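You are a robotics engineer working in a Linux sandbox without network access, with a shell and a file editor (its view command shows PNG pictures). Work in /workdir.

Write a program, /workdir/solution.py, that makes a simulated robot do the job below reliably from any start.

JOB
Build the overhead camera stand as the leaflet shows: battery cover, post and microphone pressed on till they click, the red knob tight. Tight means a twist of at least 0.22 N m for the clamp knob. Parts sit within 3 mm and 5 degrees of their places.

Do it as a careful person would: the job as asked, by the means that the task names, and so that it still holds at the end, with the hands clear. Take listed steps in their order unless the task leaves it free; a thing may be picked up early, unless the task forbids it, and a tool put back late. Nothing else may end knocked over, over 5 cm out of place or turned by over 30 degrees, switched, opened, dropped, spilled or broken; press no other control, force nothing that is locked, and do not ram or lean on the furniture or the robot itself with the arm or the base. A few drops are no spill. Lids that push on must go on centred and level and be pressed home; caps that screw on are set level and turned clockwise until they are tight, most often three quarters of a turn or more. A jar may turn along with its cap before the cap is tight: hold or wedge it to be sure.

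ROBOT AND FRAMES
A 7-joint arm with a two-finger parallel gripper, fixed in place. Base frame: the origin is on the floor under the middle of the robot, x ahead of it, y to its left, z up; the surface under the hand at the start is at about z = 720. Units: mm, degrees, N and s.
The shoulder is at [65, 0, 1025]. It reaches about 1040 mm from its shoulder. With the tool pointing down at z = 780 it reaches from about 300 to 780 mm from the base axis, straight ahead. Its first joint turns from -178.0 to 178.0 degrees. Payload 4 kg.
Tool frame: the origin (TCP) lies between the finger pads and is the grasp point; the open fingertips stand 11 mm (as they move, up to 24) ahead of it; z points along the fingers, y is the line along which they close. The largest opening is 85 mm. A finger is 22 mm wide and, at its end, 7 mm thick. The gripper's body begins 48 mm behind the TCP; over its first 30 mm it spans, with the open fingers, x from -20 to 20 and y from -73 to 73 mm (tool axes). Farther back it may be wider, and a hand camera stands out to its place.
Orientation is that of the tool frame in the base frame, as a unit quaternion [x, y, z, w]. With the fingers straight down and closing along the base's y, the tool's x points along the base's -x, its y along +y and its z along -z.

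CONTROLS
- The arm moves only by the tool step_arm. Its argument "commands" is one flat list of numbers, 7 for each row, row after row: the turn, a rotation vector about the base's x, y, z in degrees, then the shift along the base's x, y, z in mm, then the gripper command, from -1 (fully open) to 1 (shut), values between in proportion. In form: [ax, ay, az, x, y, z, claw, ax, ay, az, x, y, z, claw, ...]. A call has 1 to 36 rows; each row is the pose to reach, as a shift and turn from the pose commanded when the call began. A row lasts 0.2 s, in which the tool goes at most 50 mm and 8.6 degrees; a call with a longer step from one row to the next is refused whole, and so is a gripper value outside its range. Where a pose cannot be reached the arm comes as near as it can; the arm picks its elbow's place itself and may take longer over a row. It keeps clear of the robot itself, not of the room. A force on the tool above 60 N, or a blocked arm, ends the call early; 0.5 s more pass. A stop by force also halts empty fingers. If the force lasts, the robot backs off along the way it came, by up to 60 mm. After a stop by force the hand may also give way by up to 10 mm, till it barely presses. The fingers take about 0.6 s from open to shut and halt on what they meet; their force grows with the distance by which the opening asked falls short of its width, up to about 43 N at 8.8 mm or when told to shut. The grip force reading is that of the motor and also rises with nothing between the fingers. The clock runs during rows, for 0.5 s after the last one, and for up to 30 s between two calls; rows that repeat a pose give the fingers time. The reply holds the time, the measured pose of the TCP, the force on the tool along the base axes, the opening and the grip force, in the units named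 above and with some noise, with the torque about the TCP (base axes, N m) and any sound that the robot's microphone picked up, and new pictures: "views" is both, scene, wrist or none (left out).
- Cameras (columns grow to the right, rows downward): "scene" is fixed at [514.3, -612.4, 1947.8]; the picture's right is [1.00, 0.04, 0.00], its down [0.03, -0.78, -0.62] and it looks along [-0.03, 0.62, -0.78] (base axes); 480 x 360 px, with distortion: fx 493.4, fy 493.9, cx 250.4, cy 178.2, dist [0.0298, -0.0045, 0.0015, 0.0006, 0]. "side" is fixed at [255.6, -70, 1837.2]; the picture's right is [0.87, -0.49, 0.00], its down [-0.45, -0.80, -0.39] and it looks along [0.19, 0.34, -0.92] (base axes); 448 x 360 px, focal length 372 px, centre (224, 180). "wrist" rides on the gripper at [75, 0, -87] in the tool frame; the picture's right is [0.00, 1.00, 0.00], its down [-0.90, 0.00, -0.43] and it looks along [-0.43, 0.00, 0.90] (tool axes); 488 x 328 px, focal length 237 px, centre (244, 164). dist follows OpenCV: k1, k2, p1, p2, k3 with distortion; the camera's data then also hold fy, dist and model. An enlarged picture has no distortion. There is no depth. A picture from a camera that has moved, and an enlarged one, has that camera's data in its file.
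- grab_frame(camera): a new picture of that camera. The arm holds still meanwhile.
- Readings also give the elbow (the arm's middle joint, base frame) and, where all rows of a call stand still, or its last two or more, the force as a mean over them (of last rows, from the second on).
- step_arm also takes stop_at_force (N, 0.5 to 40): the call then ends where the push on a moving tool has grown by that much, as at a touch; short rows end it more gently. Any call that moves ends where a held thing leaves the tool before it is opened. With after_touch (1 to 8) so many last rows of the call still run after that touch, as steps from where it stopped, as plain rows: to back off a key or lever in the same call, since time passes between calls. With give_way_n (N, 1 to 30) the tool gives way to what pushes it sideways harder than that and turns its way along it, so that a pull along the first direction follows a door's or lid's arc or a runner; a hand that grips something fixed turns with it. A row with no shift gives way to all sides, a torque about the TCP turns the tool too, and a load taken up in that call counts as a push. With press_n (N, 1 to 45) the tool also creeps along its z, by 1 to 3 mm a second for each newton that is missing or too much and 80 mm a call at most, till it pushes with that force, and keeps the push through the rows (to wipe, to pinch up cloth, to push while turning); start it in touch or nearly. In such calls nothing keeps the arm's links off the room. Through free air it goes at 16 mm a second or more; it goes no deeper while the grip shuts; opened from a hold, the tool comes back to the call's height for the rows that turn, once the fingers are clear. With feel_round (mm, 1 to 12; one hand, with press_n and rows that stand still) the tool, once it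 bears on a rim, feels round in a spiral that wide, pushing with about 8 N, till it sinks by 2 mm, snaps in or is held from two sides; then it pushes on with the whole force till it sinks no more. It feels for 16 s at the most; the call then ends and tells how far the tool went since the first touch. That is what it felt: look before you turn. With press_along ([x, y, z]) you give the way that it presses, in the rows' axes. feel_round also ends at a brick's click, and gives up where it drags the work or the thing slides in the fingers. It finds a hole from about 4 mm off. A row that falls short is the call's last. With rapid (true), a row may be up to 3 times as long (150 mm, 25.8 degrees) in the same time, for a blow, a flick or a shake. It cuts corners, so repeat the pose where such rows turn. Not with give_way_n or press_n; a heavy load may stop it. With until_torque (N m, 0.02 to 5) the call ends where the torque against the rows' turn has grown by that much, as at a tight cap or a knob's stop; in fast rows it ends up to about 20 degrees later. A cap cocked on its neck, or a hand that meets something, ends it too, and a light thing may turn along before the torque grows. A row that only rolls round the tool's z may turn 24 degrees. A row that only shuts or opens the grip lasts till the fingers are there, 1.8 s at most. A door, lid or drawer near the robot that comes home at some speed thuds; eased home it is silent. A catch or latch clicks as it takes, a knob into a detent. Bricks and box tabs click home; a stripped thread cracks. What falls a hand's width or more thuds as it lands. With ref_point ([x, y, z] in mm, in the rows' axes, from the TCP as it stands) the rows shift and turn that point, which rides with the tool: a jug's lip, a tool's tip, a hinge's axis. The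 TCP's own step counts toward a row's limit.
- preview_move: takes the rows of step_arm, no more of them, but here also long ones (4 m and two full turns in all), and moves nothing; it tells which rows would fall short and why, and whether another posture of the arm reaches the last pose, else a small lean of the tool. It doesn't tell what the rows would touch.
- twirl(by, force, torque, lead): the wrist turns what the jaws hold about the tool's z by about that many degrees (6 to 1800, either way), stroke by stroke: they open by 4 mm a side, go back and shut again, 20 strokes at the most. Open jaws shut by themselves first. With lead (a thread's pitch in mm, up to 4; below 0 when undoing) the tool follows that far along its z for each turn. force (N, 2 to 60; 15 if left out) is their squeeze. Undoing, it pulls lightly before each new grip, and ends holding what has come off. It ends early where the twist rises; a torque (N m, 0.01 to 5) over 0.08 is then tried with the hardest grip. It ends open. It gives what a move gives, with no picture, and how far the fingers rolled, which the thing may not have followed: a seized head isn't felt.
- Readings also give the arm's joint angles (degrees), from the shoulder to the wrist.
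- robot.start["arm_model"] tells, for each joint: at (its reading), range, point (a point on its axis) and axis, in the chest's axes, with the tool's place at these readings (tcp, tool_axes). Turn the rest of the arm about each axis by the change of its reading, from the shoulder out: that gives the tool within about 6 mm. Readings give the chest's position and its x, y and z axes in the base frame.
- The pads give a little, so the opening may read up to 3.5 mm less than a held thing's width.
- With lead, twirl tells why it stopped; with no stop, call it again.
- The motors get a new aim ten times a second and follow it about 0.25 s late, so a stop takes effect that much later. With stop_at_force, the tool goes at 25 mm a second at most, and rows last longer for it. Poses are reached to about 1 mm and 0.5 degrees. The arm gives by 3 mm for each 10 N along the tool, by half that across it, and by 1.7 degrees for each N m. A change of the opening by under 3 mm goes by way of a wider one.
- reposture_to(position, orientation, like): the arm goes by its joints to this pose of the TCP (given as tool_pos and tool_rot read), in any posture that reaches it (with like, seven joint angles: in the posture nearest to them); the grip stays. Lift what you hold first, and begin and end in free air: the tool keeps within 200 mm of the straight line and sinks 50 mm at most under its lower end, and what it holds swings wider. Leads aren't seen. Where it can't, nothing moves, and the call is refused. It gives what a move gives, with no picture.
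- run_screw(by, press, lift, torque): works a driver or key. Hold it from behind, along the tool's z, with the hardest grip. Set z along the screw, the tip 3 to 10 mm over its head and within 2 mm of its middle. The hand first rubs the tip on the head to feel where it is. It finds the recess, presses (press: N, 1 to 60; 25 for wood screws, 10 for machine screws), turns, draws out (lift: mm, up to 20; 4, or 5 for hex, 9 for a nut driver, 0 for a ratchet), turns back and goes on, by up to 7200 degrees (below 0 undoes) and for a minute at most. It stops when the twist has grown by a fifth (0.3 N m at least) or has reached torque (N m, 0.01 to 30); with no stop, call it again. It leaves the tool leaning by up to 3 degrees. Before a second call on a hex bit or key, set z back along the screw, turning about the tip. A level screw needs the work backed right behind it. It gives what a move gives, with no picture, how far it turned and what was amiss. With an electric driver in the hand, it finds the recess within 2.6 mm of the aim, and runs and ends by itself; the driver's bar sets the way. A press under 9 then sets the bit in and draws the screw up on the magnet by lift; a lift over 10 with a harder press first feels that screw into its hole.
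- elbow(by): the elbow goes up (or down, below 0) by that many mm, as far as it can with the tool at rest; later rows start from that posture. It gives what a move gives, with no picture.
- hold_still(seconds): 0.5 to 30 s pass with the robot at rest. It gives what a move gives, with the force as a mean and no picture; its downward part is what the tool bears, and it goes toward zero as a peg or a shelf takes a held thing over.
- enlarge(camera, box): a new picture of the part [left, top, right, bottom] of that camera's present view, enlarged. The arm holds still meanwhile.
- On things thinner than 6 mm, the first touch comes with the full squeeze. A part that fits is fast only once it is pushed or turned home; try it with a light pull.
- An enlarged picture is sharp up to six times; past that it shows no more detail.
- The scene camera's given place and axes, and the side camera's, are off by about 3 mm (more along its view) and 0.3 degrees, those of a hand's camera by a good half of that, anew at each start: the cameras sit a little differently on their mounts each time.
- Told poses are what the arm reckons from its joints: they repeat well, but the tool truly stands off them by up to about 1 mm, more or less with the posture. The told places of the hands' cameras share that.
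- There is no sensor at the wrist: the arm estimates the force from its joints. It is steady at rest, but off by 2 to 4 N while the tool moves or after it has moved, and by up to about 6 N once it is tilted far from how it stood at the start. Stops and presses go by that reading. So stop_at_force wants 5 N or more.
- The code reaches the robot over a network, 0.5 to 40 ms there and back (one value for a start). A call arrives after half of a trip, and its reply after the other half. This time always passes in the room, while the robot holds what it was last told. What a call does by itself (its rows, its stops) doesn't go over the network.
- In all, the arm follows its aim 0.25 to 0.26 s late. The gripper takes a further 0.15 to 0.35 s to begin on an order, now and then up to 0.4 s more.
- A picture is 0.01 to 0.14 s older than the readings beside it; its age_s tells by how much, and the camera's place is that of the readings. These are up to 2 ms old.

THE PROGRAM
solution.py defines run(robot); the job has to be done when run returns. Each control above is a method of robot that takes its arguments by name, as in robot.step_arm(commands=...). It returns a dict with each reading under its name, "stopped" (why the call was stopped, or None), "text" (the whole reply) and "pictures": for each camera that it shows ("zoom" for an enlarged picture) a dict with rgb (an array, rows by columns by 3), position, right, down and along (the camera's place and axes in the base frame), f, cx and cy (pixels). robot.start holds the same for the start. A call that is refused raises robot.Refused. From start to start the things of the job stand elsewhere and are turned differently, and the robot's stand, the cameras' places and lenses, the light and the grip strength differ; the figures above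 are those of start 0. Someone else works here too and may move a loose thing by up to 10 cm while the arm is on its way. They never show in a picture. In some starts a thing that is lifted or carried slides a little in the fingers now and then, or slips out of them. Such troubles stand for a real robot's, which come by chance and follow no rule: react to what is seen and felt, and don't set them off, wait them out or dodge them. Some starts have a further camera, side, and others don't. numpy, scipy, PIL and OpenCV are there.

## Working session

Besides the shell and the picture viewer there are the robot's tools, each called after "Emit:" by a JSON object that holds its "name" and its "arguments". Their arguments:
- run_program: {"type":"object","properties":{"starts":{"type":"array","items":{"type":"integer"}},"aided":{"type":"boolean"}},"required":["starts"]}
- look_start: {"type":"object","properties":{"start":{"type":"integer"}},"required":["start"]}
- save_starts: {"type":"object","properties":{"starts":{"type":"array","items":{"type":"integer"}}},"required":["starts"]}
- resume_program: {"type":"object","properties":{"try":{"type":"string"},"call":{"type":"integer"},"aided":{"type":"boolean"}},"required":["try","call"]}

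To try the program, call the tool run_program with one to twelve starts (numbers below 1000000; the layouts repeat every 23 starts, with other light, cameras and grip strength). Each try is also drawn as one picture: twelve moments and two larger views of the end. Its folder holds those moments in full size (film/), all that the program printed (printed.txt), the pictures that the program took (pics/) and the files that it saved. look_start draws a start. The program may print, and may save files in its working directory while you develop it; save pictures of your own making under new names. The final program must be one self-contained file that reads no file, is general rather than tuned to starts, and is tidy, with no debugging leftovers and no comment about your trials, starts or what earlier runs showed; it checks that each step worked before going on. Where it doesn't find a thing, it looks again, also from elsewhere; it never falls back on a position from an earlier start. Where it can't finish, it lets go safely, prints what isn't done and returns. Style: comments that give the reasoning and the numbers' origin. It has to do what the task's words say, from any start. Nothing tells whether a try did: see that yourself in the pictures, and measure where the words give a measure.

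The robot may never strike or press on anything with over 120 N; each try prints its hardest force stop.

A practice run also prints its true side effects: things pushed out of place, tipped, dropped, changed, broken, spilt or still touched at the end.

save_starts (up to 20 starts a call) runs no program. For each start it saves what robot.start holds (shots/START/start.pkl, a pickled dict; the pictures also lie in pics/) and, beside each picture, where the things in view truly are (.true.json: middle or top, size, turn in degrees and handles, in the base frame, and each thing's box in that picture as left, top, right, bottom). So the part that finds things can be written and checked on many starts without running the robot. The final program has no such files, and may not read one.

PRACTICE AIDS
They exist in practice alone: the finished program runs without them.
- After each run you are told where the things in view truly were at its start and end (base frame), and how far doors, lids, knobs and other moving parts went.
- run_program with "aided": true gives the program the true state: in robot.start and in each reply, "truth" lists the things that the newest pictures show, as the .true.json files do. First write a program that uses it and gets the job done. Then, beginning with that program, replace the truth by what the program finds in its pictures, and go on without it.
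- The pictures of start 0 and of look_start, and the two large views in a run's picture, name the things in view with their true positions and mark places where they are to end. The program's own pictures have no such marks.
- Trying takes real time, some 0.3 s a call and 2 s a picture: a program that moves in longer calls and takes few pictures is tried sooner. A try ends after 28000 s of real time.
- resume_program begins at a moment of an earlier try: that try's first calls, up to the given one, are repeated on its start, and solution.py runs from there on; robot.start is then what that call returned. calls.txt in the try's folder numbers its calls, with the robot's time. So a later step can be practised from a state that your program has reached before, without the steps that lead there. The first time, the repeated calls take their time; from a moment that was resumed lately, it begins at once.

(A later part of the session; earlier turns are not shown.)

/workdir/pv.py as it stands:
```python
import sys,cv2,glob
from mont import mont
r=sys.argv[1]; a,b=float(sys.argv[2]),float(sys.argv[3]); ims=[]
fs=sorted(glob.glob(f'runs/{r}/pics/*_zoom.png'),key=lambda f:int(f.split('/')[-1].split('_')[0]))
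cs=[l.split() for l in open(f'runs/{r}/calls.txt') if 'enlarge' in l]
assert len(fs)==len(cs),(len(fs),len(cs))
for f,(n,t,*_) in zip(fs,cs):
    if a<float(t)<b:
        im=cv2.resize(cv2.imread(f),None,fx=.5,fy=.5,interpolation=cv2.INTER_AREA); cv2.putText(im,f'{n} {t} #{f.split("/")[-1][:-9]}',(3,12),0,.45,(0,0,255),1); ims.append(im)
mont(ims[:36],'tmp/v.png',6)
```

```bash
cd /workdir && cat src/a_geom.py src/b_models.py
```

```text
"""Builds the overhead camera stand, step by step as its leaflet shows.

Every part has a small 3D model. The models are searched for in pictures by
colour and outline and then fitted to the edges, which gives a part's full pose
to a few tenths of a millimetre: loose, in the hand, or in its place. The same
models, with one of the hand, are used to choose grips and ways that touch
nothing else. A part that lies or is out of the upright hand's reach is first
stood on a free spot; one that has fallen into a tight spot is pushed out of it.
Each part is lowered by touch, pressed or screwed where the job says so, and
looked at again before the next one is fetched.

Units: mm, degrees, N. A pose is a 4 x 4 matrix into the robot's base frame.
"""
import contextlib
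import functools
import itertools
import re

import cv2
import numpy as np
from scipy.spatial import cKDTree
from scipy.spatial.transform import Rotation

UP = np.array([0.0, 0.0, 1.0])


# ---------------------------------------------------------------- geometry

def unit(v):
    return v / np.maximum(np.linalg.norm(v, axis=-1, keepdims=True), 1e-9)


def shift(x=0.0, y=0.0, z=0.0):
    pose = np.eye(4)
    pose[:3, 3] = x, y, z
    return pose


def turn(x=0.0, y=0.0, z=0.0):
    """The pose of a rotation vector."""
    pose = np.eye(4)
    pose[:3, :3] = cv2.Rodrigues(np.radians([float(x), float(y), float(z)]))[0]
    return pose


def inverse(pose):
    return np.linalg.inv(pose)


def carry(pose, points):
    return np.asarray(points, float) @ pose[:3, :3].T + pose[:3, 3]


def turn_between(a, b):
    """The rotation vector, in base axes, that takes pose a to pose b."""
    return Rotation.from_matrix(b[:3, :3] @ a[:3, :3].T).as_rotvec(degrees=True)


def nudged(pose, pivot, rotation, translation=(0, 0, 0)):
    """The pose turned about a point and then shifted, both in base axes."""
    return shift(*(pivot + translation)) @ turn(*rotation) @ shift(*-pivot) @ pose


def heading(v):
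    return np.degrees(np.arctan2(v[1], v[0]))


def angle(a, b):
    return np.degrees(np.arccos(np.clip(unit(a) @ unit(b), -1, 1)))


def wrapped(degrees, period=360.0):
    return (degrees + period / 2) % period - period / 2


def swing(a, b):
    """The shortest rotation vector that takes direction a to direction b."""
    return unit(np.cross(a, b)) * angle(a, b)


def spaced(corners, spacing):
    """Evenly spaced points on a closed polygon, with its direction at each."""
    sides = np.roll(corners, -1, 0) - corners
    lengths = np.linalg.norm(sides, axis=1)
    ends = np.cumsum(lengths)
    count = max(int(ends[-1] / spacing), 6)
    along = (np.arange(count) + 0.5) * ends[-1] / count
    side = np.searchsorted(ends, along)
    direction = sides[side] / lengths[side, None]
    return corners[side] + direction * (along - ends[side] + lengths[side])[:, None], direction


class Solid:
    """A convex piece of a model. It is drawn from its corners; as an obstacle
    it counts as the box or upright cylinder round them."""

    def __init__(self, corners, colour, is_round):
        self.corners, self.colour, self.is_round = np.array(corners, float), colour, is_round
        low, high = self.corners.min(0), self.corners.max(0)
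        self.middle, self.half = (low + high) / 2, (high - low) / 2


def box(xs, ys, zs, colour=None, rounding=0.0):
    """A box; a single number for xs or ys is a half width about zero."""
    spans = [(-s, s) if np.isscalar(s) else sorted(s) for s in (xs, ys, zs)]
    corners = np.array(list(itertools.product(*[(a + rounding, b - rounding) for a, b in spans])))
    if rounding:
        octant = unit(np.array(list(itertools.product((0.0, 1.0, 2.4), repeat=3)))[1:])
        outward = np.sign(corners - corners.mean(0))
        corners = (corners[:, None] + rounding * outward[:, None] * octant).reshape(-1, 3)
    return Solid(corners, colour, False)


def circle(radius, z, x=0.0, y=0.0):
    a = np.linspace(0, 2 * np.pi, 48, endpoint=False)
    return np.stack([x + radius * np.cos(a), y + radius * np.sin(a), z + 0 * a], 1)


def oblong(half_x, half_y, z, x=0.0, y=0.0):
    return np.array([[x + i * half_x, y + j * half_y, z] for i, j in ((1, 1), (-1, 1), (-1, -1), (1, -1))])


def lathe(profile, colour=None, x=0.0, y=0.0):
    """A turned piece from its (radius, height) profile."""
    return Solid(np.vstack([circle(r, z, x, y) for r, z in profile]), colour, True)


def rod(radius, zs, colour=None, x=0.0, y=0.0):
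    return lathe([(radius, z) for z in zs], colour, x, y)


class Model:
    """Solids, and the rims (holes, prints, creases) seen from above and below.
    plain: lines on its top that show no edge, but would if it were upside down."""

    def __init__(self, solids, above=(), below=(), plain=(), coarsest=6.0):
        self.solids, self.plain = solids, plain
        self.rims = [(rim, 1) for rim in above] + [(rim, -1) for rim in below]
        self.corners = np.vstack([s.corners for s in solids])
        low, high = self.corners.min(0), self.corners.max(0)
        self.middle, self.size = (low + high) / 2, high - low
        self.radius = np.linalg.norm(self.corners - self.middle, axis=1).max()
        self.spacing = np.clip(self.radius / 30, 1.2, 3.0)  # of the edge points that a fit uses
        self.bulk = Bulk([(self, np.eye(4))])
        self.skin = Skin(solids, coarsest)

    def edges(self, eye, spacing):
        """Points on the edges that an eye (in the model's frame) sees, the
        direction across each (outward on an outline), and whose it is: the
        index of a solid, or after these of a rim."""
        found = []
        for index, solid in enumerate(self.solids):
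            ahead = unit(solid.middle - eye)
            right = unit(np.array([ahead[1], -ahead[0] + 1e-6, 0.0]))
            seen = (solid.corners - eye) @ np.array([right, np.cross(ahead, right), ahead]).T
            flat = (1000 * seen[:, :2] / seen[:, 2:]).astype(np.float32)
            hull = cv2.convexHull(flat, returnPoints=False)[:, 0]
            found.append((*spaced(solid.corners[hull], spacing), index))
        for index, (rim, side) in enumerate(self.rims, len(self.solids)):
            if side * unit(eye - rim[0])[2] > 0.15:
                found.append((*spaced(rim, spacing), index))
        points = np.vstack([f[0] for f in found])
        across = unit(np.cross(np.vstack([f[1] for f in found]), points - eye))
        owner = np.concatenate([np.full(len(f[0]), f[2]) for f in found])
        # A convex piece cannot hide its own outline.
        hidden = self.bulk.hides(points, eye) & (np.arange(len(self.solids))[:, None] != owner)
        shown = ~hidden.any(0)
        return points[shown], across[shown], owner[shown]


class Skin:
    """Dots all over some solids, to measure how near these come to other things."""

    def __init__(self, solids, coarsest):
        self.middles = np.array([s.middle for s in solids])
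        self.radii = np.array([np.linalg.norm(s.half) for s in solids])
        patches = []
        for solid, spacing in zip(solids, np.clip(self.radii / 5, 5, coarsest)):
            ticks = [np.linspace(-1, 1, int(2 * half / spacing) + 2) for half in solid.half]
            dots = np.array(list(itertools.product(*ticks)))
            dots = dots[np.abs(dots).max(1) == 1]
            if solid.is_round:
                dots[:, :2] = unit(dots[:, :2]) * np.abs(dots[:, :2]).max(1, keepdims=True)
            # A corner could poke in between sparse dots, so those stand off a little.
            patches.append(solid.middle + dots * (solid.half + max(spacing / 2 - 3, 0)))
        self.dots = np.vstack(patches)
        self.owners = np.repeat(np.arange(len(solids)), [len(p) for p in patches])


class Bulk:
    """The room that some posed models take up, as boxes and cylinders."""

    def __init__(self, posed):
        pieces = [(s, pose) for model, pose in posed for s in model.solids]
        self.axes = np.array([pose[:3, :3] for _, pose in pieces]).reshape(-1, 3, 3)
        self.middle = np.array([carry(pose, s.middle) for s, pose in pieces]).reshape(-1, 1, 3)
        self.half = np.array([s.half for s, _ in pieces]).reshape(-1, 1, 3)
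        self.is_round = np.array([s.is_round for s, _ in pieces], bool)

    @property
    def tops(self):
        return self.middle[:, 0, 2] + (np.abs(self.axes[:, 2]) * self.half[:, 0]).sum(1)

    def distances(self, points, which=slice(None)):
        """From each piece to each point; below zero inside."""
        local = (points - self.middle[which]) @ self.axes[which]
        half, is_round = self.half[which], self.is_round[which]
        out = np.abs(local) - half
        out[is_round, :, 0] = np.hypot(local[is_round, :, 0], local[is_round, :, 1]) - half[is_round, :, 0]
        out[is_round, :, 1] = -1e3
        return np.linalg.norm(np.maximum(out, 0), axis=2) + np.minimum(out.max(2), 0)

    def gap(self, skin, pose, enough=25.0):
        """The least room between the pieces and a posed skin, up to `enough`."""
        near = self.distances(carry(pose, skin.middles)) < skin.radii + enough
        dots = carry(pose, skin.dots[near.any(0)[skin.owners]])
        return self.distances(dots, near.any(1)).min(initial=enough)

    def hides(self, points, eye):
        """For each piece and point: does the piece stand between it and the eye?"""
        start = (points - self.middle) @ self.axes
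        way = unit(eye - points) @ self.axes + 1e-9
        a, b = (-self.half - start) / way, (self.half - start) / way
        enter, leave = np.minimum(a, b).max(2), np.maximum(a, b).min(2)
        if self.is_round.any():
            s, w = start[self.is_round, :, :2], way[self.is_round, :, :2]
            ww, sw = (w * w).sum(2), (s * w).sum(2)
            chord = np.sqrt(np.maximum(sw ** 2 - ww * ((s * s).sum(2) - self.half[self.is_round, :, 0] ** 2), 0))
            enter[self.is_round] = np.maximum(enter[self.is_round], (-sw - chord) / ww)
            leave[self.is_round] = np.minimum(leave[self.is_round], (-sw + chord) / ww)
        # Merely grazing a piece, as an edge does where two pieces join, hides nothing.
        return np.minimum(leave, np.linalg.norm(eye - points, axis=1)) - np.maximum(enter, 0) > 0.4


# ------------------------------------------------------------------ models
# Sizes are measured from enlarged pictures of the parts. Each part's origin is
# under its middle (the boom's: under its square hole), with z up as it is built in.

BOARD = Model([box(390, 150, (-12, 0), "wood", 2), box((-207.6, -172.4), (52.4, 87.6), (0, 28), "wood"),
               rod(13.6, (0, 14), "wood", -350, 70),
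               rod(12, (0, 8), "wood", 190, -70), rod(3.7, (8, 16), "wood", 190, -70)],
              above=[oblong(10.7, 10.7, 28, -190, 70)], coarsest=20)
TABLE = Model([box(2000, 2000, (-60, -12))], coarsest=500)  # in the board's frame

BASE = Model([box(130, 80, (0, 12), "dark", 3),
              box((-47, -13), (18, 52), (12, 40), "dark", 1),
              box((27, 93), (-67.5, -32.5), (12, 30), "dark"),
              rod(13.6, (12, 28), "dark", -95, -50)],
             above=[oblong(35.2, 35.2, 12.4, 88, 35), oblong(10.7, 10.7, 39.8, -30, 35),
                    oblong(33, 17.5, 30, 60, -50), circle(13.6, 30, 44.5, -50), circle(13.6, 30, 75.5, -50),
                    circle(13.6, 28, -95, -50), circle(10.8, 28, -95, -50)])

BATTERY = Model([lathe([(12, 0), (12.9, 1), (12.9, 36)], "green"),
                 lathe([(12.9, 36), (12.9, 47.7), (12, 48.7)], "copper"), rod(3.3, (48.7, 50))],
                above=[circle(12, 48.7)])
COVER = Model([box(36.5, 21.1, (0, 56), "blue", 0.6)],
              above=[oblong(36.3, 20.9, 56)], below=[oblong(34, 18.5, 0)], plain=[oblong(34, 18.5, 56)])
POST = Model([box(10, 10, (0, 26), None, 1), box(16, 16, (26, 34), None, 1), box(10, 10, (34, 147.5), None, 1),
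              lathe([(4, 147.5), (4, 162), (3, 163)])],
             above=[oblong(8.6, 8.6, 147.5), oblong(15.4, 15.4, 34)],
             below=[oblong(9.4, 9.4, 0), oblong(15.4, 15.4, 26)])
SLEEVE = Model([box(15.5, 15.5, (0, 92), "orange", 0.8)],
               above=[oblong(10.8, 10.8, 92)], below=[oblong(10.8, 10.8, 0)])
BOOM = Model([box(17.5, 17.5, (0, 22), "dark", 0.8), box((17.5, 150), 25, (0, 10), "dark", 0.5),
              box((-84, -17.5), 14, (0, 10), "dark", 0.5), box((93, 150), (22, 25), (10, 16), "dark"),
              box((93, 150), (-25, -22), (10, 16), "dark"), lathe([(4, 10), (4, 36.5), (2.5, 38)], None, -68)],
             above=[oblong(11, 11, 22), circle(13.8, 10, 57), circle(16, 10, 118)],
             below=[oblong(11, 11, 0), circle(13.8, 0, 57), circle(16, 0, 118)])
WASHER = Model([rod(16, (0, 3))], above=[circle(4.5, 3)], below=[circle(4.5, 0)])
KNOB = Model([rod(11, (0, 12), "red"), lathe([(16.8, 12), (18.3, 13.5), (18.3, 24), (16.3, 26)], "red")],
             below=[circle(4.5, 0)])
WEIGHT = Model([lathe([(19, 0), (20, 1), (20, 21), (19, 22)], "brass")],
               above=[circle(5.8, 22), circle(19, 22)], below=[circle(5.8, 0), circle(19, 0)])
LAMP = Model([lathe([(11.8, 0), (13, 1.2), (13, 12)], "white"), lathe([(19, 12), (19, 28), (16, 32)], "yellow")],
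             above=[circle(5, 32), circle(16, 32)])
CAMERA = Model([lathe([(13.5, 0), (15, 1.5), (15, 16)], "dark"), box(29, 21, (16, 44), "white", 3),
                box(23, 16, (44, 44.3), "black")])
MIC = Model([lathe([(8, 0), (9, 1), (9, 55)], "black"), lathe([(9, 55), (9, 73), (7, 75)])],
            above=[circle(7, 75)])
FOAM = Model([lathe([(14, 0), (17, 3), (17, 28), (16, 33), (13, 37.5), (7, 40)], "purple")],
             below=[circle(10, 0)], plain=[circle(10, 40)])
# An A3 sheet with five by three framed pictures, leaning back by 27 degrees from its lower edge.
LEAFLET = Model([box(210, (0, 297), (-4, 0), "busy")], coarsest=15,
                above=[oblong(x, y, 0, y=142.5) for x, y in ((41, 133.5), (122, 133.5), (203, 133.5), (203, 44.5))])
LEAFLET_LEAN = turn(x=63)
LEAFLET_FOOT = Model([box(210, (0, 193), (0, 2))], coarsest=10)
BASE_ON_BOARD = shift(0, 55)
# Board, base and the base's white pad as they look from afar.
WORKPLACE = Model([box(390, 150, (-12, 0), "wood"), box(130, (-25, 135), (0, 12), "dark"),
                   box((53, 123), (55, 125), (12, 13), "white")])


def squashed(model, width):
    """A soft part's model as it looks between pads that far apart."""
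    return Model([Solid(s.corners * (1, width / model.size[1], 1), s.colour, s.is_round) for s in model.solids])


def fingertips(opening):
    """How far the tips stand ahead of the TCP: 11 to 24 mm, as they swing on links 57 mm long."""
    return min(np.sqrt(57.15 ** 2 - (opening / 2 - 5) ** 2) - 32.2, 24.0)


@functools.lru_cache(None)
def hand(opening):
    """The hand in the tool frame, at an opening in whole millimetres."""
    tip, half = fingertips(opening), opening / 2
    knuckle = min(half + 2, 0.6 * half + 10.5)  # wide open, it slopes inward right behind the pad
    # From the fingertip back: the pad's end, the pad, its two knuckles, the two links.
    finger = ((11, half, half + 7.5, tip, tip - 7), (11, half, half + 14, tip - 7, tip - 38),
              (19.5, knuckle, half + 16, tip - 40, tip - 52), (14, half + 12, half + 33, tip - 40, tip - 62),
              (19.5, half / 2 + 8, half + 10, tip - 52, -50), (14, 30, half / 4 + 63, tip - 62, -95))
    # The palm, the wrist, its cable box, the hand camera and that camera's bracket.
    body = [box(20, 42, (-100, -48)), rod(38, (-135, -100)), rod(46, (-355, -135)), box((-55, -32), 25, (-122, -83)),
            box((64, 98), 15, (-118, -84)), box((35, 75), 45, (-170, -118))]
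    return Model([box(wide, (side * inner, side * outer), (near, far))
                  for side in (-1, 1) for wide, inner, outer, near, far in finger] + body, coarsest=14)


@functools.lru_cache(None)
def fingers(opening):
    """What the hand camera sees of the hand: the fingers and the palm."""
    return Model(hand(opening).solids[:13], coarsest=50)


class Part:
    """A kind of part.

    colours: what to search the bench for.
    sides: how often it repeats in a full turn about z (0: round).
    rests: the turns from upright in which it can lie still on a flat surface.
    widths: across its y and, if it can be gripped that way too, across its x.
    waist: between which heights the pads can take it.
    depth: how far the fingertips reach down over its top to fit it. That is as
        deep as the stand leaves room for when the part is home.
    reversible: it is the same upside down.
    handles: where else it can be taken out of a tight spot, each as (x, width across y).
    """

    def __init__(self, name, model, colours, sides, rests, widths, waist, depth, reversible=False, handles=()):
        self.name, self.model, self.colours, self.sides = name, model, colours, sides
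        self.rests = [np.eye(4)] + [turn(*r) for r in rests]
        self.widths, self.waist, self.depth = widths, waist, depth
        self.reversible, self.handles = reversible, dict(handles)
        self.top = max(s.middle[2] + s.half[2] for s in model.solids if (abs(s.middle) < s.half)[:2].all())

    def spins(self):
        """The turns about z after which it looks the same."""
        return range(0, 360, 360 // self.sides if self.sides else 15)


LYING, ON_FLANK, ON_HEAD = (0, 90, 0), (90, 0, 0), (0, 180, 0)
PARTS = {p.name: p for p in (
    Part("cover", COVER, ("blue",), 2, [LYING, ON_FLANK, ON_HEAD], (42, 73), (8, 50), 28),
    Part("sleeve", SLEEVE, ("orange",), 4, [LYING], (31, 31), (20, 84), 24, reversible=True),
    Part("foam", FOAM, ("purple",), 0, [LYING, ON_HEAD], (34,), (12, 26), 28),
    Part("knob", KNOB, ("red",), 0, [(0, 61, 0), LYING, ON_HEAD], (38,), (17, 20), 13),
    Part("first battery", BATTERY, ("green", "copper"), 0, [LYING], (26,), (16, 42), 25),
    Part("second battery", BATTERY, ("green", "copper"), 0, [LYING], (26,), (16, 42), 25),
    Part("boom", BOOM, ("dark",), 1, [(0, 174.2, 0)], (35,), (8, 16), 19,
         handles=[(-40, 28), (40, 50), (80, 50), (125, 50)]),
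    Part("lamp", LAMP, ("yellow",), 0, [(0, 60, 0), LYING, ON_HEAD], (38,), (17, 23), 17),
    Part("weight", WEIGHT, ("brass",), 0, [LYING], (40,), (9, 14), 16, reversible=True),
    Part("mic", MIC, ("busy",), 0, [LYING], (18,), (25, 65), 32),
    Part("washer", WASHER, ("busy",), 0, [], (32,), (1.5, 1.5), 8, reversible=True),
    Part("camera", CAMERA, ("busy",), 2, [(0, 49, 0), LYING, ON_FLANK, ON_HEAD], (42, 58), (25, 35), 19),
    Part("post", POST, ("busy",), 4, [(0, 93, 0)], (20, 20), (11, 135), 45))}
# The board has a cup for the microphone and a peg for the washer.
HOLDERS = {PARTS["mic"]: (-350, 70, 14), PARTS["washer"]: (190, -70, 10)}


class Step:
    """A picture of the leaflet.

    host: the part that this one goes on (None: the base). place: its origin in the host's frame.
    bears: how far over that place the hand can take it by lowering alone.
    entries: the heights over that at which it could land on a rim or a tip.
    roll: how the wrist is best turned for it.
    """

    def __init__(self, name, host, place, entries, clicks=False, bears=0.0, roll=0):
        self.part, self.host, self.place = PARTS[name], PARTS.get(host), shift(*place)
        self.entries, self.clicks, self.bears, self.roll = entries, clicks, bears, roll


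THREAD_PITCH, THREAD_LENGTH = 1.25, 7.5  # M8; how far the knob runs down from where it first bears
STEPS = {step.part.name: step for step in (
    Step("first battery", None, (44.5, -50, 12), [18]),
    Step("second battery", None, (75.5, -50, 12), [18]),
    Step("cover", None, (60, -50, 12), [50, 18], clicks=True),
    Step("post", None, (-30, 35, 13.3), [27], clicks=True),
    Step("sleeve", "post", (0, 0, 34.7), [128, 113]),
    Step("boom", "post", (0, 0, 126.7), [36, 21]),
    # The fingertips stand 5 mm past it, so it slides the last of the way by itself.
    Step("washer", "post", (0, 0, 148.7), [9.5], bears=4.5),
    # Set on with the wrist wound back, so that the first stroke is a long one.
    Step("knob", "post", (0, 0, 151.5), [4], bears=THREAD_LENGTH, roll=120),
    Step("weight", "boom", (-68, 0, 10), [28]),
    Step("lamp", "boom", (57, 0, -2), [12]),
    Step("camera", "boom", (118, 0, -6), [16, 6]),
    Step("mic", None, (-95, -50, 12), [16], clicks=True),
    # Squeezed oval, it only takes the microphone's tip unless it is pushed.
    Step("foam", "mic", (0, 0, 49), [4], bears=22))}
```

```bash
cd /workdir && cat src/g_eyes.py; cat dev/trace.py dev/res.py dev/x4.py; cat build.py
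```

```text
# ----------------------------------------------------------------- looking

YAWS = range(-140, 141, 20)  # of the hand, for a look


def travel(arm, planner, goal, opening=None):
    """Takes the hand through free air to the goal, changing its opening on the way."""
    def arrives(pose):
        stop = arm.play(planner.route(arm.aim, pose, widest, arm.part, arm.held))
        if stop and "out of reach" not in stop:
            raise Setback(stop)
        if np.linalg.norm(arm.reading["wrist_force"]) > 2.5 * TOUCH:
            planner.bench.snags.append(pose)
            arm.go(shift(z=60) @ arm.aim, 10)
            raise Setback("the hand has come down on something")
        arm.raise_elbow()
        return np.linalg.norm((arm.pose - pose)[:3, 3]) < 4 and np.linalg.norm(turn_between(arm.pose, pose)) < 2

    arm.opening = arm.opening if opening is None else opening
    widest = max(arm.width, arm.opening)
    if not (arrives(goal) or arrives(goal)):
        arrives(overhead(goal))
        arm.untangle()
        if not arrives(goal):
            raise Setback("the arm falls short")


def overhead(pose):
    """A resting pose in that direction, with room to swing: 400 mm up, at half the arm's reach."""
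    return shift(*SHOULDER[:2], BOARD_TOP + 400) @ turn(z=heading(pose[:3, 3] - SHOULDER)) @ shift(380) @ DOWNWARD


class Eyes:
    """Takes pictures with the hand camera and keeps the bench up to date."""

    def __init__(self, robot, arm):
        self.robot, self.arm = robot, arm
        self.lens = robot.grab_frame(camera="wrist")["pictures"]["wrist"]
        self.mount = inverse(arm.pose) @ camera_pose(self.lens)
        self.mount_error = np.eye(4)
        self.grey = self.bench = None

    def picture(self, points, margin):
        """An enlarged view of the points, with that many millimetres round them."""
        lens, tool = self.lens, self.arm.pose
        size = np.array(lens["rgb"].shape[1::-1])
        seen = carry(inverse(tool @ self.mount), points)
        scale = lens["f"] / np.maximum(seen[:, 2:], 30)
        low, high = ((seen[:, :2] - margin) * scale).min(0), ((seen[:, :2] + margin) * scale).max(0)
        half = np.clip(((high - low) / size).max(), 1 / 6, 1) * size / 2  # sharp up to six times
        middle = np.clip((low + high) / 2 + (lens["cx"], lens["cy"]), half, size - half)
        box = np.clip(np.r_[middle - half, middle + half], 0, np.r_[size, size]).tolist()
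        picture = self.robot.enlarge(camera="wrist", box=box)["pictures"]["zoom"]
        view = View(picture, camera_pose(picture) @ self.mount_error, [(fingers(self.arm.width), tool)])
        view.grey = view.grey if self.grey is None else self.grey
        return view

    def look(self, points, margin, distance, count, yaws=YAWS, along=(0, 0, 0)):
        """Views of the points from up to `count` sides."""
        arm, planner, views = self.arm, Planner(self.bench), []
        for _ in range(count):
            tool = planner.viewpoint(arm.aim, arm.width, self.mount[:3, 3], points, distance, views, yaws, along)
            if tool is not None:
                travel(arm, planner, tool)
                views.append(self.picture(points, margin))
        return views

    def find_bench(self):
        """Finds board and leaflet with the fixed cameras; if the arm hides them, it is swung aside."""
        arm, views = self.arm, []
        cameras = [name for name in self.robot.start["pictures"] if name != "wrist"]
        # Higher than anything on the table, and with the last joint in the middle of its range.
        arm.play(straight(arm.aim, shift(z=max(BOARD_TOP + 320 - arm.aim[2, 3], 0)) @ arm.aim, np.linspace(0, 1, 8)))
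        arm.roll(arm.reading["joint angles"][6])
        arm.raise_elbow()
        for aside in (0, -35, 70):
            arm.play(stepped(arm.aim, nudged(arm.aim, SHOULDER, aside * UP), 45, swung))
            for name in cameras:
                height, width = self.robot.start["pictures"][name]["rgb"].shape[:2]
                picture = self.robot.enlarge(camera=name, box=[0, 0, width, height])["pictures"]["zoom"]
                views.insert(cameras.index(name), View(picture, camera_pose(picture)))
            board = find_workplace(views)
            leaflet = None if board is None else find_leaflet(views, board)
            if leaflet is not None:
                self.bench = Bench(board, leaflet)
                return
        raise Setback("the board and the leaflet are nowhere to be seen")

    def calibrate(self):
        """The hand camera sits up to 3 mm and 0.3 degrees off its told place. Seen with
        the hand turned four ways, the base only stays put for the right correction."""
        bench = self.bench
        corners = carry(bench.base, oblong(130, 80, 12))
        views = [view for yaw in (-130, -45, 45, 130) for view in self.look(corners, 25, 360, 1, [yaw])]
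        if len(views) < 2:
            raise Setback("the base is out of the hand's reach")
        base = fit(BASE, bench.base, views, (0.01, 0.01, 2, 10, 10, 0.1), 25)
        told = views[0].pose
        for reach in (8, 3):
            base = fit(BASE, base, views, (0.05, 0.05, 1, 4, 4, 0.5), reach, mount_spread=np.repeat((0.15, 1.5), 3))
        if match(BASE, base, views) < GONE:
            raise Setback("the base isn't where the fixed cameras show it")
        self.mount_error = inverse(told) @ views[0].pose
        bench.base, bench.board = base, shift(*base[:3, 3]) @ turn(z=heading(base[:3, 0])) @ inverse(BASE_ON_BOARD)

    def find_base(self):
        """Looks where the base stands now, as it too is loose."""
        bench = self.bench
        views = self.look(carry(bench.base, oblong(130, 80, 12)), 100, 450, 2)
        offsets = grid((-132, 132), (-132, 132), 6).reshape(-1, 3)
        tries = [scan(BASE, bench.base @ turn(z=yaw), offsets, views, 3) for yaw in range(-46, 47, 2)]
        _, rough = max(tries, key=lambda t: t[0])
        found = []
        for pose in (bench.base, rough):
            bench.move_base(pose)
            pose = fit(BASE, pose, views, (0.01, 0.01, 1.5, 5, 5, 0.1), 8, bench.things(BASE))
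            found.append((match(BASE, pose, views, bench.things(BASE)), pose))
        bench.move_base(max(found, key=lambda t: t[0])[1])

    def survey(self, yaws=YAWS):
        """Looks over the board and the table round it, high enough to pass over any part."""
        bench, views = self.bench, []
        stations = [(x, -70) for x in range(-490, 491, 140)] + [(x, 140) for x in range(490, -491, -140)]
        areas = [carry(bench.board, circle(150, 0, x, y)[::6]) for x, y in stations]
        first = np.argmin([np.linalg.norm(area.mean(0) - self.arm.aim[:3, 3]) for area in areas])
        for area in areas[first:] + areas[:first]:
            views += self.look(area, 0, 420, 1, yaws)
        self.grey = bench.grey(views)
        for view in views:
            view.grey = self.grey
        bench.board = fit(BOARD, bench.board, views, (0.01, 0.01, 0.3, 2, 2, 0.1), 5, bench.things(BOARD))
        bench.leaflet = fit(LEAFLET, bench.leaflet, views, (0.01, 0.01, 1.5, 8, 8, 0.1), 15)
        for part in bench.review(views):
            self.look_closely(part)

    def look_round(self, spot):
        """Looks from two sides at all within 15 cm of the spot: as far as a thing is moved, and its own size."""
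        area = circle(150, self.bench.board[2, 3], *spot[:2])[::6]
        for part in self.bench.review(self.look(area, 0, 400, 2)):
            self.look_closely(part)

    def check_neighbours(self, part):
        """Are the loose parts round this one still there, as far as they show from here?
        If not, the hand goes to look for them. Says whether it has stayed."""
        bench = self.bench
        middle = bench.middle(part)
        near = [other for other in bench.loose() if 0 < np.linalg.norm(bench.middle(other) - middle) < 160]
        gone = bench.strike_off(near, [self.picture(middle[None], 500)]) if near else []
        for other in gone:
            self.look_round(bench.last_seen[other])
        return not gone

    def look_closely(self, part):
        """Measures a loose part in close views. Says whether it was there."""
        bench, model = self.bench, part.model
        for _ in range(3):
            expected = bench.middle(part)
            pose = bench.poses[part]
            lying = abs(pose[2, 2]) < 0.9  # then it takes a look at its ends to tell which is which
            views = self.look(carry(pose, model.skin.dots[::7]), 20, 250 + model.radius / 2, 2 + lying,
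                              along=pose[:3, 2] * lying)
            score, pose = bench.refined(part, pose, views)
            if score < SURE:
                score, pose = max((score, pose), bench.search(part, views), key=lambda t: t[0])
            if score < GONE:
                break
            if score > FOUND:
                bench.poses[part] = pose
                # A part that was far off may be cut off in these views.
                if np.linalg.norm(bench.middle(part) - expected) < 12:
                    return True
        bench.lose(part)
        return False

    def locate(self, part):
        """Finds a part: where it was last seen, else near there, else anywhere on the table."""
        bench = self.bench

        def found():
            return part in bench.poses and self.look_closely(part)

        if found():
            return
        if part in bench.last_seen:
            self.look_round(bench.last_seen[part])
            if found():
                return
        # With the hand turned to either side, the camera sees past things and glare shifts.
        for yaws in ((60, 90), (-60, -90)):
            self.survey(yaws)
            if found():
                return
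        raise Setback("it is nowhere to be seen")

    def look_at_host(self, host, mouth):
        """Updates the pose of what the held part goes on (None: the base), above all near these points."""
        arm, bench = self.arm, self.bench
        views = [self.picture(mouth, 30), self.picture(mouth, 120)]
        others = bench.things(host or BASE) + [(arm.part.model, arm.pose @ arm.held)]
        there = shift(*mouth.mean(0))
        if not host:
            pose = fit(BASE, bench.base, views, (0.02, 0.02, 0.5, 1.5, 1.5, 0.2), 4, others)
        elif STEPS[host.name].clicks:
            # Its catch holds it true to the base. Farther off than 2 mm, the edges
            # of the parts that are slid over it would pass for its own.
            seat = bench.seat(STEPS[host.name])
            pose = fit(host.model, seat, views, (0.1, 0.1, 1, 0.7, 0.7, 0.2), 2, others, there)
        else:
            pose = fit(host.model, bench.poses[host], views, (0.3, 0.3, 0.5, 1, 1, 0.2), 4, others, there)
        if match(host.model if host else BASE, pose, views, others) < FOUND:
            raise Setback("its place isn't where it was")
        if host:
            bench.poses[host] = pose
        else:
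            bench.move_base(pose)

    def look_at_held(self):
        """Updates the held part's pose, which changes if it slides. Raises if it is gone."""
        arm = self.arm
        model, tool, others = arm.part.model, arm.pose, self.bench.things()
        if model is FOAM:
            model = squashed(FOAM, arm.reading["width"] + 0.4)  # the pads give that much
        before = tool @ arm.held
        views = [self.picture(carry(before, model.corners), 14)]
        # The pads square and centre it; it can only slide along them and swivel between them.
        pads = tool @ PADS
        pose = fit(model, before, views, (0.3, 1, 0.3, 0.5, 0.3, 0.5), 2.5, others, pads)
        score = match(model, pose, views, others)
        # The farther a pose is from the one expected, the better it has to match.
        guesses = [(before, 1.15)]
        if score < SURE:
            slides = grid((-21, 21), (-21, 30), 3).reshape(-1, 3)[:, [0, 2, 1]] @ tool[:3, :3].T
            swivels = [nudged(before, pads[:3, 3], swivel * tool[:3, 1]) for swivel in range(-48, 49, 4)]
            guesses.append((max((scan(model, p, slides, views, 1.6) for p in swivels), key=lambda t: t[0])[1], 1.3))
        for guess, handicap in guesses:
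            slid = fit(model, guess, views, (0.3, 4, 0.3, 2, 0.3, 3), 6, others, pads)
            slid_score = match(model, slid, views, others)
            if slid_score > handicap * score:
                pose, score = slid, slid_score
        if score < GONE and arm.reading["finger_force"] > 10 and arm.width > 10:
            raise Setback("it can't be made out in the fingers")
        if score < GONE:
            raise Dropped("it is no longer between the fingers")
        arm.held = inverse(tool) @ pose


import pickle, time, traceback
np.set_printoptions(suppress=True)
NAME={'green battery':'battery','battery cover':'cover','stand post':'post','spacer sleeve':'sleeve','camera boom':'boom','wide washer':'washer','clamp knob':'knob','brass counterweight':'weight','spot lamp':'lamp','small camera':'camera','pencil microphone':'mic','foam windscreen':'foam','camera stand base':'base'}
class Tap:
    def __init__(s,robot):
        s.r=robot; s.start=robot.start; s.Refused=robot.Refused; s.f=open('log.txt','w'); s.n=0; s.shots=[]; s.last=robot.start; s.stack=[]; s.truth={}; s.states={}; s.b=None; s.fits=[]
    def log(s,*a):
        print(*a,file=s.f); s.f.flush()
    def __getattr__(s,name):
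        def call(**kw):
            r=getattr(s.r,name)(**kw); s.n+=1
            k={a:b for a,b in kw.items() if a!='commands'}
            if 'tool_pos' in r:
                s.last=r
                extra={a:b for a,b in r.items() if a=='heard' or 'reach' in a}
                s.log('    .',s.n,name[:4],len(kw.get('commands',[]))//7,*k.values(),'t',r['t'],r['tool_pos'],'F',r['wrist_force'],'Mz',r['moment'][2],*(['yaw %.1f'%heading(Rotation.from_quat(r['tool_rot']).as_matrix()[:,0])] if 'tighten' in s.stack else []),'w',r['width'],r['finger_force'],'j',[int(j) for j in r['joint angles']],(r['stopped'] or '')[:60],extra or '')
            for p in r.get('pictures',{}).values():
                q=dict(p,tag='/'.join(s.stack),n=s.n,cam=kw.get('camera'),tool_pos=s.last['tool_pos'],tool_R=Rotation.from_quat(s.last['tool_rot']).as_matrix(),width=s.last['width'],truth=r.get('truth'))
                q['png']=cv2.imencode('.png',q.pop('rgb'))[1]; s.shots.append(q); p['n']=s.n
            by={}
            for t in r.get('truth') or []:
                if t['name'] in NAME: by.setdefault(NAME[t['name']],[]).append(t)
            s.truth.update(by)
            return r
        return call
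    def err(s,name,model,pose):
        ts=s.truth.get(name.split()[-1])
        if not ts or pose is None: return ''
        c=carry(pose,model.middle); t=min(ts,key=lambda t:np.linalg.norm(c-t['centre']))
        return 'ERR %s tilt %.1f/%s yaw %.1f/%s'%(np.round(c-t['centre'],1),angle(pose[:3,2],UP),t['tilt'],heading(pose[:3,0]),t['yaw'])
    def save(s): pickle.dump(dict(shots=s.shots,states=s.states,fits=s.fits),open('trace.pkl','wb'))
TAP=None
def short(x):
    if isinstance(x,Part): return x.name
    if isinstance(x,Step): return x.part.name
    if isinstance(x,Grip): return 'grip(pitch %.0f tcp %s open %s lift %s)'%(angle(x.tool[:3,2],-UP),np.round(x.tool[:3,3]),x.opening,None if x.lift is None else np.round(x.lift))
    if isinstance(x,np.ndarray): return '%s/%.0f'%(np.round(x[:3,3],1),angle(x[:3,2],UP)) if x.shape==(4,4) else str(np.round(x)) if x.size<4 else ''
    if isinstance(x,tuple): return ' '.join(map(short,x))
    if isinstance(x,(float,np.floating)): return '%.2f'%x
    return '' if isinstance(x,list) else str(x)
def state():
    b=TAP.b; e=b.eyes; B=e.bench; a=b.arm
    return dict(board=B.board,base=B.base,leaflet=B.leaflet,poses={p.name:q for p,q in B.poses.items()},built=[p.name for p in B.built],mount=e.mount,error=e.mount_error,grey=e.grey,aim=a.aim,opening=a.opening,part=a.part and a.part.name,held=a.held)
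def traced(cls,name,after=None):
    f=getattr(cls,name)
    def g(self,*a,**k):
        pad=' '*len(TAP.stack); t0=time.process_time()
        if TAP.b.bench: TAP.states[TAP.n,name]=state()
        if cls is Builder: TAP.log(pad+'>',name,short(a),'@',TAP.n)
        TAP.stack.append(name+(':'+short(a[0]) if a and isinstance(a[0],(Part,Step)) else ''))
        try: r=f(self,*a,**k)
        except Setback as e: TAP.log(pad+'!',name,'SETBACK',e); raise
        finally: TAP.stack.pop()
        TAP.log(pad+'<',name,short(a[:1]),'=',short(r),'cpu %.0f'%(time.process_time()-t0),after(self,a,r) if after else '')
        return r
    setattr(cls,name,g)
def all_err(self,a,r):
    B=TAP.b.bench
    return ''.join('\n      %s %s'%(p.name,short(B.poses[p])+' '+TAP.err(p.name,p.model,B.poses[p]) if p in B.poses else 'MISSING') for p in PARTS.values() if p not in B.built)
MODELS={id(v):k.lower() for k,v in list(globals().items()) if isinstance(v,Model)}
_match=match
def match(model,pose,views,others=()):
    r=_match(model,pose,views,others); n=MODELS.get(id(model),'foam')
    TAP.fits.append((TAP.n,'/'.join(TAP.stack),n,pose,[v.n for v in views],r))
    if (TAP.stack or [''])[-1].split(':')[0] not in ('search','survey','look_round'): TAP.log('       match',n,'%.2f'%r,TAP.err(n,model,pose))
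    return r
_vi=View.__init__
def vi(self,picture,*a): _vi(self,picture,*a); self.n=picture.get('n')
View.__init__=vi
_bi=Builder.__init__
def bi(self,robot): _bi(self,robot); TAP.b=self
Builder.__init__=bi
traced(Bench,'search',lambda s,a,r:TAP.err(a[0].name,a[0].model,r[1]))
traced(Eyes,'find_bench',lambda s,a,r:short((s.bench.board,s.bench.leaflet)))
traced(Eyes,'calibrate',lambda s,a,r:'mount %s %s'%(np.round(s.mount_error[:3,3],2),np.round(turn_between(np.eye(4),s.mount_error),2)))
traced(Eyes,'survey',lambda s,a,r:short((s.bench.board,s.bench.leaflet))+all_err(s,a,r)); traced(Eyes,'look_round'); traced(Eyes,'check_neighbours'); traced(Eyes,'look_closely')
traced(Eyes,'look_at_held',lambda s,a,r:'held %s %s'%(np.round(s.arm.held[:3,3],1),np.round(np.degrees(s.arm.held[:2,2]),1)))
for n in ('fitting_grip','righting','shoving'): traced(Planner,n)
def host_err(s,a,r):
    h=a[0].host
    return TAP.err(h.name,h.model,s.bench.poses[h]) if h else TAP.err('base',BASE,s.bench.base)
for n,f in list(vars(Builder).items()):
    if callable(f) and n not in ('__init__','settled','landing','missing','boom_line','hand_over','build','complete','secure','sits','release','undone','leave_knob'): traced(Builder,n,host_err if n=='take_aim' else None)
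traced(Screwing,'open'); traced(Screwing,'tighten',lambda s,a,r:'%s turned %.0f'%(s.tight,s.turned)); traced(Eyes,'find_base',lambda s,a,r:TAP.err('base',BASE,s.bench.base)); traced(Eyes,'look_at_host')
_run=run
def run(robot):
    global TAP
    TAP=Tap(robot)
    try: _run(TAP)
    except Exception: TAP.log(traceback.format_exc()); print(traceback.format_exc()[-400:])
    finally: TAP.save()
def restore(robot,run,n,name=None):
    d=pickle.load(open(f'/workdir/runs/{run}/trace.pkl','rb'))['states']
    st=d[[k for k in d if k[0]<=n and name in (None,k[1])][-1]]
    b=Builder(robot); e=b.eyes; B=e.bench=Bench(st['board'],st['leaflet']); B.base=st['base']
    B.poses={PARTS[k]:v for k,v in st['poses'].items()}; B.built=[PARTS[k] for k in st['built']]
    e.mount_error,e.grey=st['error'],st['grey']; b.arm.opening=st['opening']; b.arm.part=PARTS.get(st['part']); b.arm.held=st['held']
    return b
def run(robot):
    arm=Arm(robot); r=arm.reading; print(r['tool_pos'],r['width'],r['finger_force'],r['wrist_force'])
    for o in (0,0,85,0):
        arm.grip(o); r=arm.reading; print(o,r['tool_pos'],r['width'],r['finger_force'],r['wrist_force'],r['stopped'])
        robot.grab_frame(camera='wrist')
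import glob,sys
src=''.join(open(f).read() for f in sorted(glob.glob('/workdir/src/[a-z]_*.py')))
open('/workdir/lib.py','w').write(src)
if len(sys.argv)>1:
    extra=''.join(open(f).read() for f in sys.argv[1:] if f!='final')
    open('/workdir/solution.py','w').write(src.rstrip()+'\n'+('\n\n'+extra if extra else ''))
```

```bash
cd /workdir && cat src/d_bench.py; python3 pv.py 045_start248 800 890; ls runs/045_start248/pics | tail -24
```

```text
# ------------------------------------------------------- what stands where

BOARD_TOP = 732.0  # the task's table height and the board's thickness
# Parts that are there match by 0.45 to 0.9; look-alikes by a third at the most.
FOUND, SURE, GONE = 0.4, 0.62, 0.22
SEATED = 0.46  # in its place a part matches by over 0.5, and the empty place by up to 0.4


class Setback(Exception):
    """Something went wrong that another try may mend."""


class Dropped(Setback):
    """The held part has left the fingers."""


def find_workplace(views):
    """The board's rough pose in some views from afar, or None."""
    floor = grid((-900, 1000), (-1000, 1000), 10) + BOARD_TOP * UP
    wood = sum(v.painted("wood", floor) * v.sees(floor.reshape(-1, 3)).reshape(floor.shape[:2])
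               for v in views)
    wood = cv2.GaussianBlur(wood, (0, 0), 14)
    tries = []
    for _ in range(2):  # a door or floor may be wooden too
        seed = floor.reshape(-1, 3)[wood.argmax()]
        wood[np.linalg.norm(floor - seed, axis=2) < 350] = 0
        offsets = grid((-300, 300), (-120, 120), 20).reshape(-1, 3)
        tries += [scan(WORKPLACE, shift(*seed) @ turn(z=yaw), carry(turn(z=yaw), offsets), views, 10)
                  for yaw in range(0, 360, 3)]
    score, pose = max(tries, key=lambda t: t[0])
    # Edges and colours each count up to 1; the real thing makes about 1.5.
    return fit(WORKPLACE, pose, views[:1], (0.01, 0.01, 2, 15, 15, 0.1), 20) if score > 0.9 else None


def find_leaflet(views, board):
    """The leaflet's rough pose, or None. It stands behind the board, facing it."""
    tries = []
    for x, yaw in itertools.product((-200, 0, 200), range(-45, 46, 3)):
        offsets = grid((-100, 100), (-160, 160), 10).reshape(-1, 3) @ board[:3, :3].T
        tries.append(scan(LEAFLET, board @ shift(x, 310, -12) @ turn(z=yaw) @ LEAFLET_LEAN, offsets, views, 7))
    score, pose = max(tries, key=lambda t: t[0])
    return fit(LEAFLET, pose, views, (0.01, 0.01, 2, 10, 10, 0.1), 15) if score > 0.7 else None


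def flipped(model, pose):
    """The pose upside down, with the same outline from above."""
    if model is BOOM:
        return pose @ shift(z=10) @ turn(x=180)
    return pose @ shift(*model.middle) @ turn(y=180) @ shift(*-model.middle)


def tidied(part, pose):
    """The same pose, told with a reversible part's z up and a round part's y level."""
    if part.reversible and pose[2, 2] < -0.1:
        pose = flipped(part.model, pose)
    return pose if part.sides else pose @ turn(z=heading(pose[2, :2]) + 180)


class Bench:
    """The poses of the board, the base, the leaflet and the parts, as last seen."""

    def __init__(self, board, leaflet):
        self.board, self.base, self.leaflet = board, board @ BASE_ON_BOARD, leaflet
        self.poses = {}  # of the parts that are neither held nor missing
        self.built = []
        self.last_seen = {}  # where each missing part was
        self.snags = []  # tool poses that have been tried in vain

    def things(self, without=None):
        fixed = [(BOARD, self.board), (BASE, self.base), (LEAFLET, self.leaflet),
                 (LEAFLET_FOOT, self.leaflet @ inverse(LEAFLET_LEAN))]
        return ([thing for thing in fixed if thing[0] is not without]
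                + [(part.model, pose) for part, pose in self.poses.items() if part is not without])

    def loose(self):
        return [part for part in self.poses if part not in self.built]

    def middle(self, part):
        return carry(self.poses[part], part.model.middle)

    def seat(self, step):
        return (self.poses[step.host] if step.host else self.base) @ step.place

    def over_seat(self, part, middle):
        """With its middle there, could the part be on its way into its place?"""
        step = STEPS[part.name]
        if step.host and step.host not in self.built:
            return False
        return np.linalg.norm((middle - carry(self.seat(step), part.model.middle))[:2]) < 12

    def lose(self, part):
        self.last_seen[part] = self.middle(part)
        del self.poses[part]

    def move_base(self, pose):
        """The base stands loose on the board, and takes along what is built on it."""
        change, self.base = pose @ inverse(self.base), pose
        for part in self.built:
            self.poses[part] = change @ self.poses[part]

    def level(self, points):
        """The height of what is under the points: the table, the board, its peg's foot,
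        the base's plate or, for points that high, the fitted cover or boom."""
        height = np.full(points.shape[:-1], self.board[2, 3] - 12)
        plates = [(BOARD.solids[0], self.board), (BOARD.solids[3], self.board), (BASE.solids[0], self.base)]
        for plate, pose in plates + self.shelves():
            top = carry(pose, plate.middle)[2] + plate.half[2]
            over = (np.abs(carry(inverse(pose), points) - plate.middle) < plate.half)[..., :2].all(-1)
            height[over & (np.maximum(points[..., 2], BOARD_TOP) > top - 20)] = top
        return height

    def shelves(self):
        """The posed solids high on the stand that are wide enough for a fallen part to stay on."""
        wide = {PARTS["cover"]: COVER.solids, PARTS["boom"]: BOOM.solids[1:3]}
        return [(solid, self.poses[part]) for part in wide if part in self.built for solid in wide[part]]

    def grey(self, views):
        """The colour of the table round the board."""
        rim = carry(self.board, spaced(oblong(420, 170, -12), 10)[0])
        return np.median(np.vstack([v.sample(v.rgb, rim[None])[0][v.sees(rim)] for v in views]), 0)

    def seeds(self, part, views):
        """Spots where the views agree on the part's colours and nothing known stands."""
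        if part in HOLDERS:
            yield carry(self.board, HOLDERS[part])
        cells = grid((-750, 750), (-200, 450), 6)
        off_board = np.linalg.norm(np.maximum(np.abs(cells) - BOARD.solids[0].half, 0), axis=2)
        cells = carry(self.board, cells)
        level = self.level(cells)
        on_board, on_base = np.abs(level - self.board[2, 3]) < 9, level > self.base[2, 3] + 10
        on_pad = (np.abs(carry(inverse(self.base), cells)[..., :2] - (88, 35)) < 42).all(-1)
        # 12 mm up lies inside every part but the flattest, whether it stands or lies.
        cells[..., 2] = level + min(12.0, part.model.size[2])
        flat = cells.reshape(-1, 3)
        total, seen = np.zeros(len(flat)), np.zeros(len(flat))
        others = self.things(part)
        for view in views:
            shown = np.full(view.rgb.shape[:2], 1.0, np.float32)
            for model, pose in view.screens + others:
                dots = carry(pose, model.skin.dots)
                ahead = (dots - view.eye) @ view.pose[:3, 2] > 10
                for index in set(model.skin.owners[ahead]) - ({0} if model in (BOARD, BASE) else set()):
                    outline = cv2.convexHull(view.pixels(dots[ahead & (model.skin.owners == index)]).astype(np.int32))
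                    cv2.fillConvexPoly(shown, outline, 0)
            shown[[0, -1]] = shown[:, [0, -1]] = 0
            if "busy" in part.colours:
                shown = cv2.erode(shown, np.ones((17, 17)))
            weight = view.sample(shown, cells).ravel()
            fits = np.max([view.painted(colour, cells) for colour in part.colours], 0)
            if "busy" in part.colours:
                ground = np.where(on_board, view.painted("wood", cells), view.painted("dark", cells))
                fits = np.where(on_board | on_base & ~on_pad, (fits + 1 - ground) / 1.5, fits)
            total += weight * fits.ravel()
            seen += weight
        presence = (total / (seen + 0.7)).reshape(cells.shape[:2])
        # The base is dark and its pad busy by themselves, and the floor beyond the table is both: they come last.
        if part.colours[0] in ("dark", "busy"):
            alike = on_pad if "busy" in part.colours else on_base
            presence *= np.where(alike, 0.4, np.interp(off_board, (100, 300), (1, 0.4)))
        presence = cv2.GaussianBlur(presence, (0, 0), 1.2).ravel()
        for _ in range(14 if part in self.last_seen else 7):
            if presence.max() < 0.1:
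                break
            spot = flat[presence.argmax()]
            presence[np.linalg.norm(flat - spot, axis=1) < 35] = 0
            yield spot
        for (plate, pose), share in itertools.product(self.shelves(), (-0.4, 0.5, 0, -0.8, 0.9)):
            yield carry(pose, plate.middle + plate.half * (share, 0, 1)) + 5 * UP

    def rested(self, model, pose):
        """The pose lowered or raised till the model bears on what is under it."""
        corners = np.vstack([carry(pose, model.corners), pose[:3, 3]])
        return shift(z=(self.level(corners) - corners[:, 2]).max()) @ pose

    def guesses(self, part, seed, views):
        """The best-looking rough poses in which the part could rest over the seed."""
        model, found = part.model, []
        # Over an edge it may rest on either level.
        by_edge = np.ptp(self.level(seed + circle(25, 0))) > 0
        for rest, either in itertools.product(part.rests, (np.min, np.max) if by_edge else (np.max,)):
            corners = carry(rest, model.corners - model.middle)
            low, high = corners.min(0), corners.max(0)
            erect = abs(rest[2, 2]) > 0.999
            period = 360 if not erect else 360 / part.sides if part.sides else 0
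            # Steps of yaw that move the outline by 5 mm at the most.
            steps = int(np.ceil(np.radians(period) * np.hypot(*high[:2]) / 5)) or 1
            around = grid((low[0] - 4, high[0] + 4), (low[1] - 4, high[1] + 4), 3).reshape(-1, 3)
            tries = []
            for yaw in np.arange(steps) * period / steps:
                offsets = carry(turn(z=yaw), around)
                offsets[:, 2] = either(self.level(seed + offsets[:, None] + oblong(8, 8, 0)), axis=1) - self.level(seed)
                pose = shift(*seed[:2], self.level(seed) - low[2]) @ turn(z=yaw) @ rest @ shift(*-model.middle)
                tries.append((*scan(model, pose, offsets, views, 1.6), yaw))
            best = max(tries, key=lambda t: t[0])
            # End for end often looks nearly as good, so that is tried as well.
            rivals = [t for t in tries if abs(wrapped(t[2] - best[2], period or 1)) > period / 3]
            found += [best] + sorted(rivals, key=lambda t: -t[0])[:1]
        found.sort(key=lambda t: -t[0])
        return [t[1] for t in found[:6] if t[0] > 0.75 * found[0][0]]

    def refined(self, part, pose, views):
        """Fits the part freely, as it may lean on an edge; if that leaves it as good
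        as flat in one of its rests, it is fitted again as resting. Gives score and pose."""
        model, others = part.model, self.things(part)
        pose = fit(model, pose, views, (7, 7, 5, 3, 3, 4), 7, others)
        pose = tidied(part, fit(model, pose, views, (4, 4, 3, 2, 2, 2), 3, others))
        # Any stray line would match a model of which only a sliver shows.
        if not any(view.shows(model, pose, others) > 0.45 for view in views):
            return 0.0, pose
        score = match(model, pose, views, others)
        if model.plain or model is BOOM:
            twin = tidied(part, fit(model, flipped(model, pose), views, (4, 4, 3, 2, 2, 2), 4, others))
            score, pose = max((score, pose), (match(model, twin, views, others), twin), key=lambda t: t[0])
        upward = pose[2, :3]
        nearest = min((turn(z=spin)[:3, :3] @ rest[2, :3] for rest in part.rests for spin in part.spins()),
                      key=lambda v: angle(v, upward))
        middle = carry(pose, model.middle)
        flat = self.rested(model, nudged(pose, middle, swing(pose[:3, :3] @ nearest, UP)))
        if angle(nearest, upward) < 12 and abs(carry(flat, model.middle)[2] - middle[2]) < 5:
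            flat = fit(model, flat, views, (0.05, 0.05, 3, 2, 2, 0.1), 3, others)
            flat_score = match(model, flat, views, others)
            dots = carry(flat, model.skin.dots)
            can_lean = np.ptp(self.level(dots)) > 1 or Bulk(others).distances(dots + 5 * UP).min() < 4
            # A tilt that lifts its rim by under 2 mm is the fit's own error.
            if flat_score > (0.9 if can_lean else 0.6) * score or angle(nearest, upward) < max(2, 100 / model.radius):
                return max(score, flat_score), flat
        # Nothing floats or sinks into another thing, but at its own place or on the boom: the models have no holes.
        room = Bulk(others + [(TABLE, self.board)]).distances(carry(pose, model.skin.dots)).min()
        in_hole = self.over_seat(part, middle) or room < 0 and self.level(middle) > BOARD_TOP + 100
        return score * (0.9 if abs(room) < 3.5 or in_hole else 0.65), pose

    def search(self, part, views):
        """The best (score, pose) of the part in the views."""
        best = 0.0, None
        if views and part in self.last_seen and self.over_seat(part, self.last_seen[part]):
            step = STEPS[part.name]  # it may be stuck at any height on its way in
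            heights = np.arange(0, step.bears + step.entries[0] + 4, 3)
            offsets = (grid((-6, 6), (-6, 6), 3).reshape(-1, 1, 3) + heights[:, None] * UP).reshape(-1, 3)
            best = self.refined(part, scan(part.model, self.seat(step), offsets, views, 1.6)[1], views)
        for seed in self.seeds(part, views):
            if best[0] > SURE:
                break
            ring = seed + oblong(15, 15, 10)
            useful = [v for v in views if v.sees(ring).mean() > 0.7]
            # The views that have the spot nearest their middle show the most of a large part.
            useful = sorted(useful, key=lambda v: np.abs(v.pixels(seed) / v.limit - 0.5).max())[:4]
            for guess in self.guesses(part, seed, useful[:3]) if useful else ():
                best = max(best, self.refined(part, guess, useful), key=lambda t: t[0])
        return best

    def strike_off(self, parts, views):
        """Counts those of the parts as missing that the views should show and don't. Gives them."""
        for part in parts:
            pose, others = self.poses[part], self.things(part)
            useful = [view for view in views if view.shows(part.model, pose, others) > 0.7]
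            if useful:
                seen = fit(part.model, pose, useful, (1, 1, 2, 2, 2, 1), 4, others)
                if match(part.model, seen, useful, others) < GONE:
                    self.lose(part)
        return [part for part in parts if part not in self.poses]

    def review(self, views):
        """Checks the loose parts in the views, and looks for the missing ones. Gives the finds that are doubtful."""
        self.strike_off(self.loose(), views)
        doubtful = []
        for part in PARTS.values():
            if part not in self.poses:
                score, pose = self.search(part, views)
                if score > GONE / 2:
                    self.poses[part] = pose
                    if score < (FOUND + SURE) / 2 or sum(view.shows(part.model, pose) > 0.8 for view in views) < 2:
                        doubtful.append(part)
        return doubtful


538_zoom.json
538_zoom.png
549_zoom.json
549_zoom.png
551_zoom.json
551_zoom.png
554_zoom.json
554_zoom.png
559_zoom.json
559_zoom.png
561_zoom.json
561_zoom.png
570_zoom.json
570_zoom.png
572_zoom.json
572_zoom.png
574_zoom.json
574_zoom.png
577_zoom.json
577_zoom.png
583_zoom.json
583_zoom.png
586_zoom.json
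586_zoom.png
```

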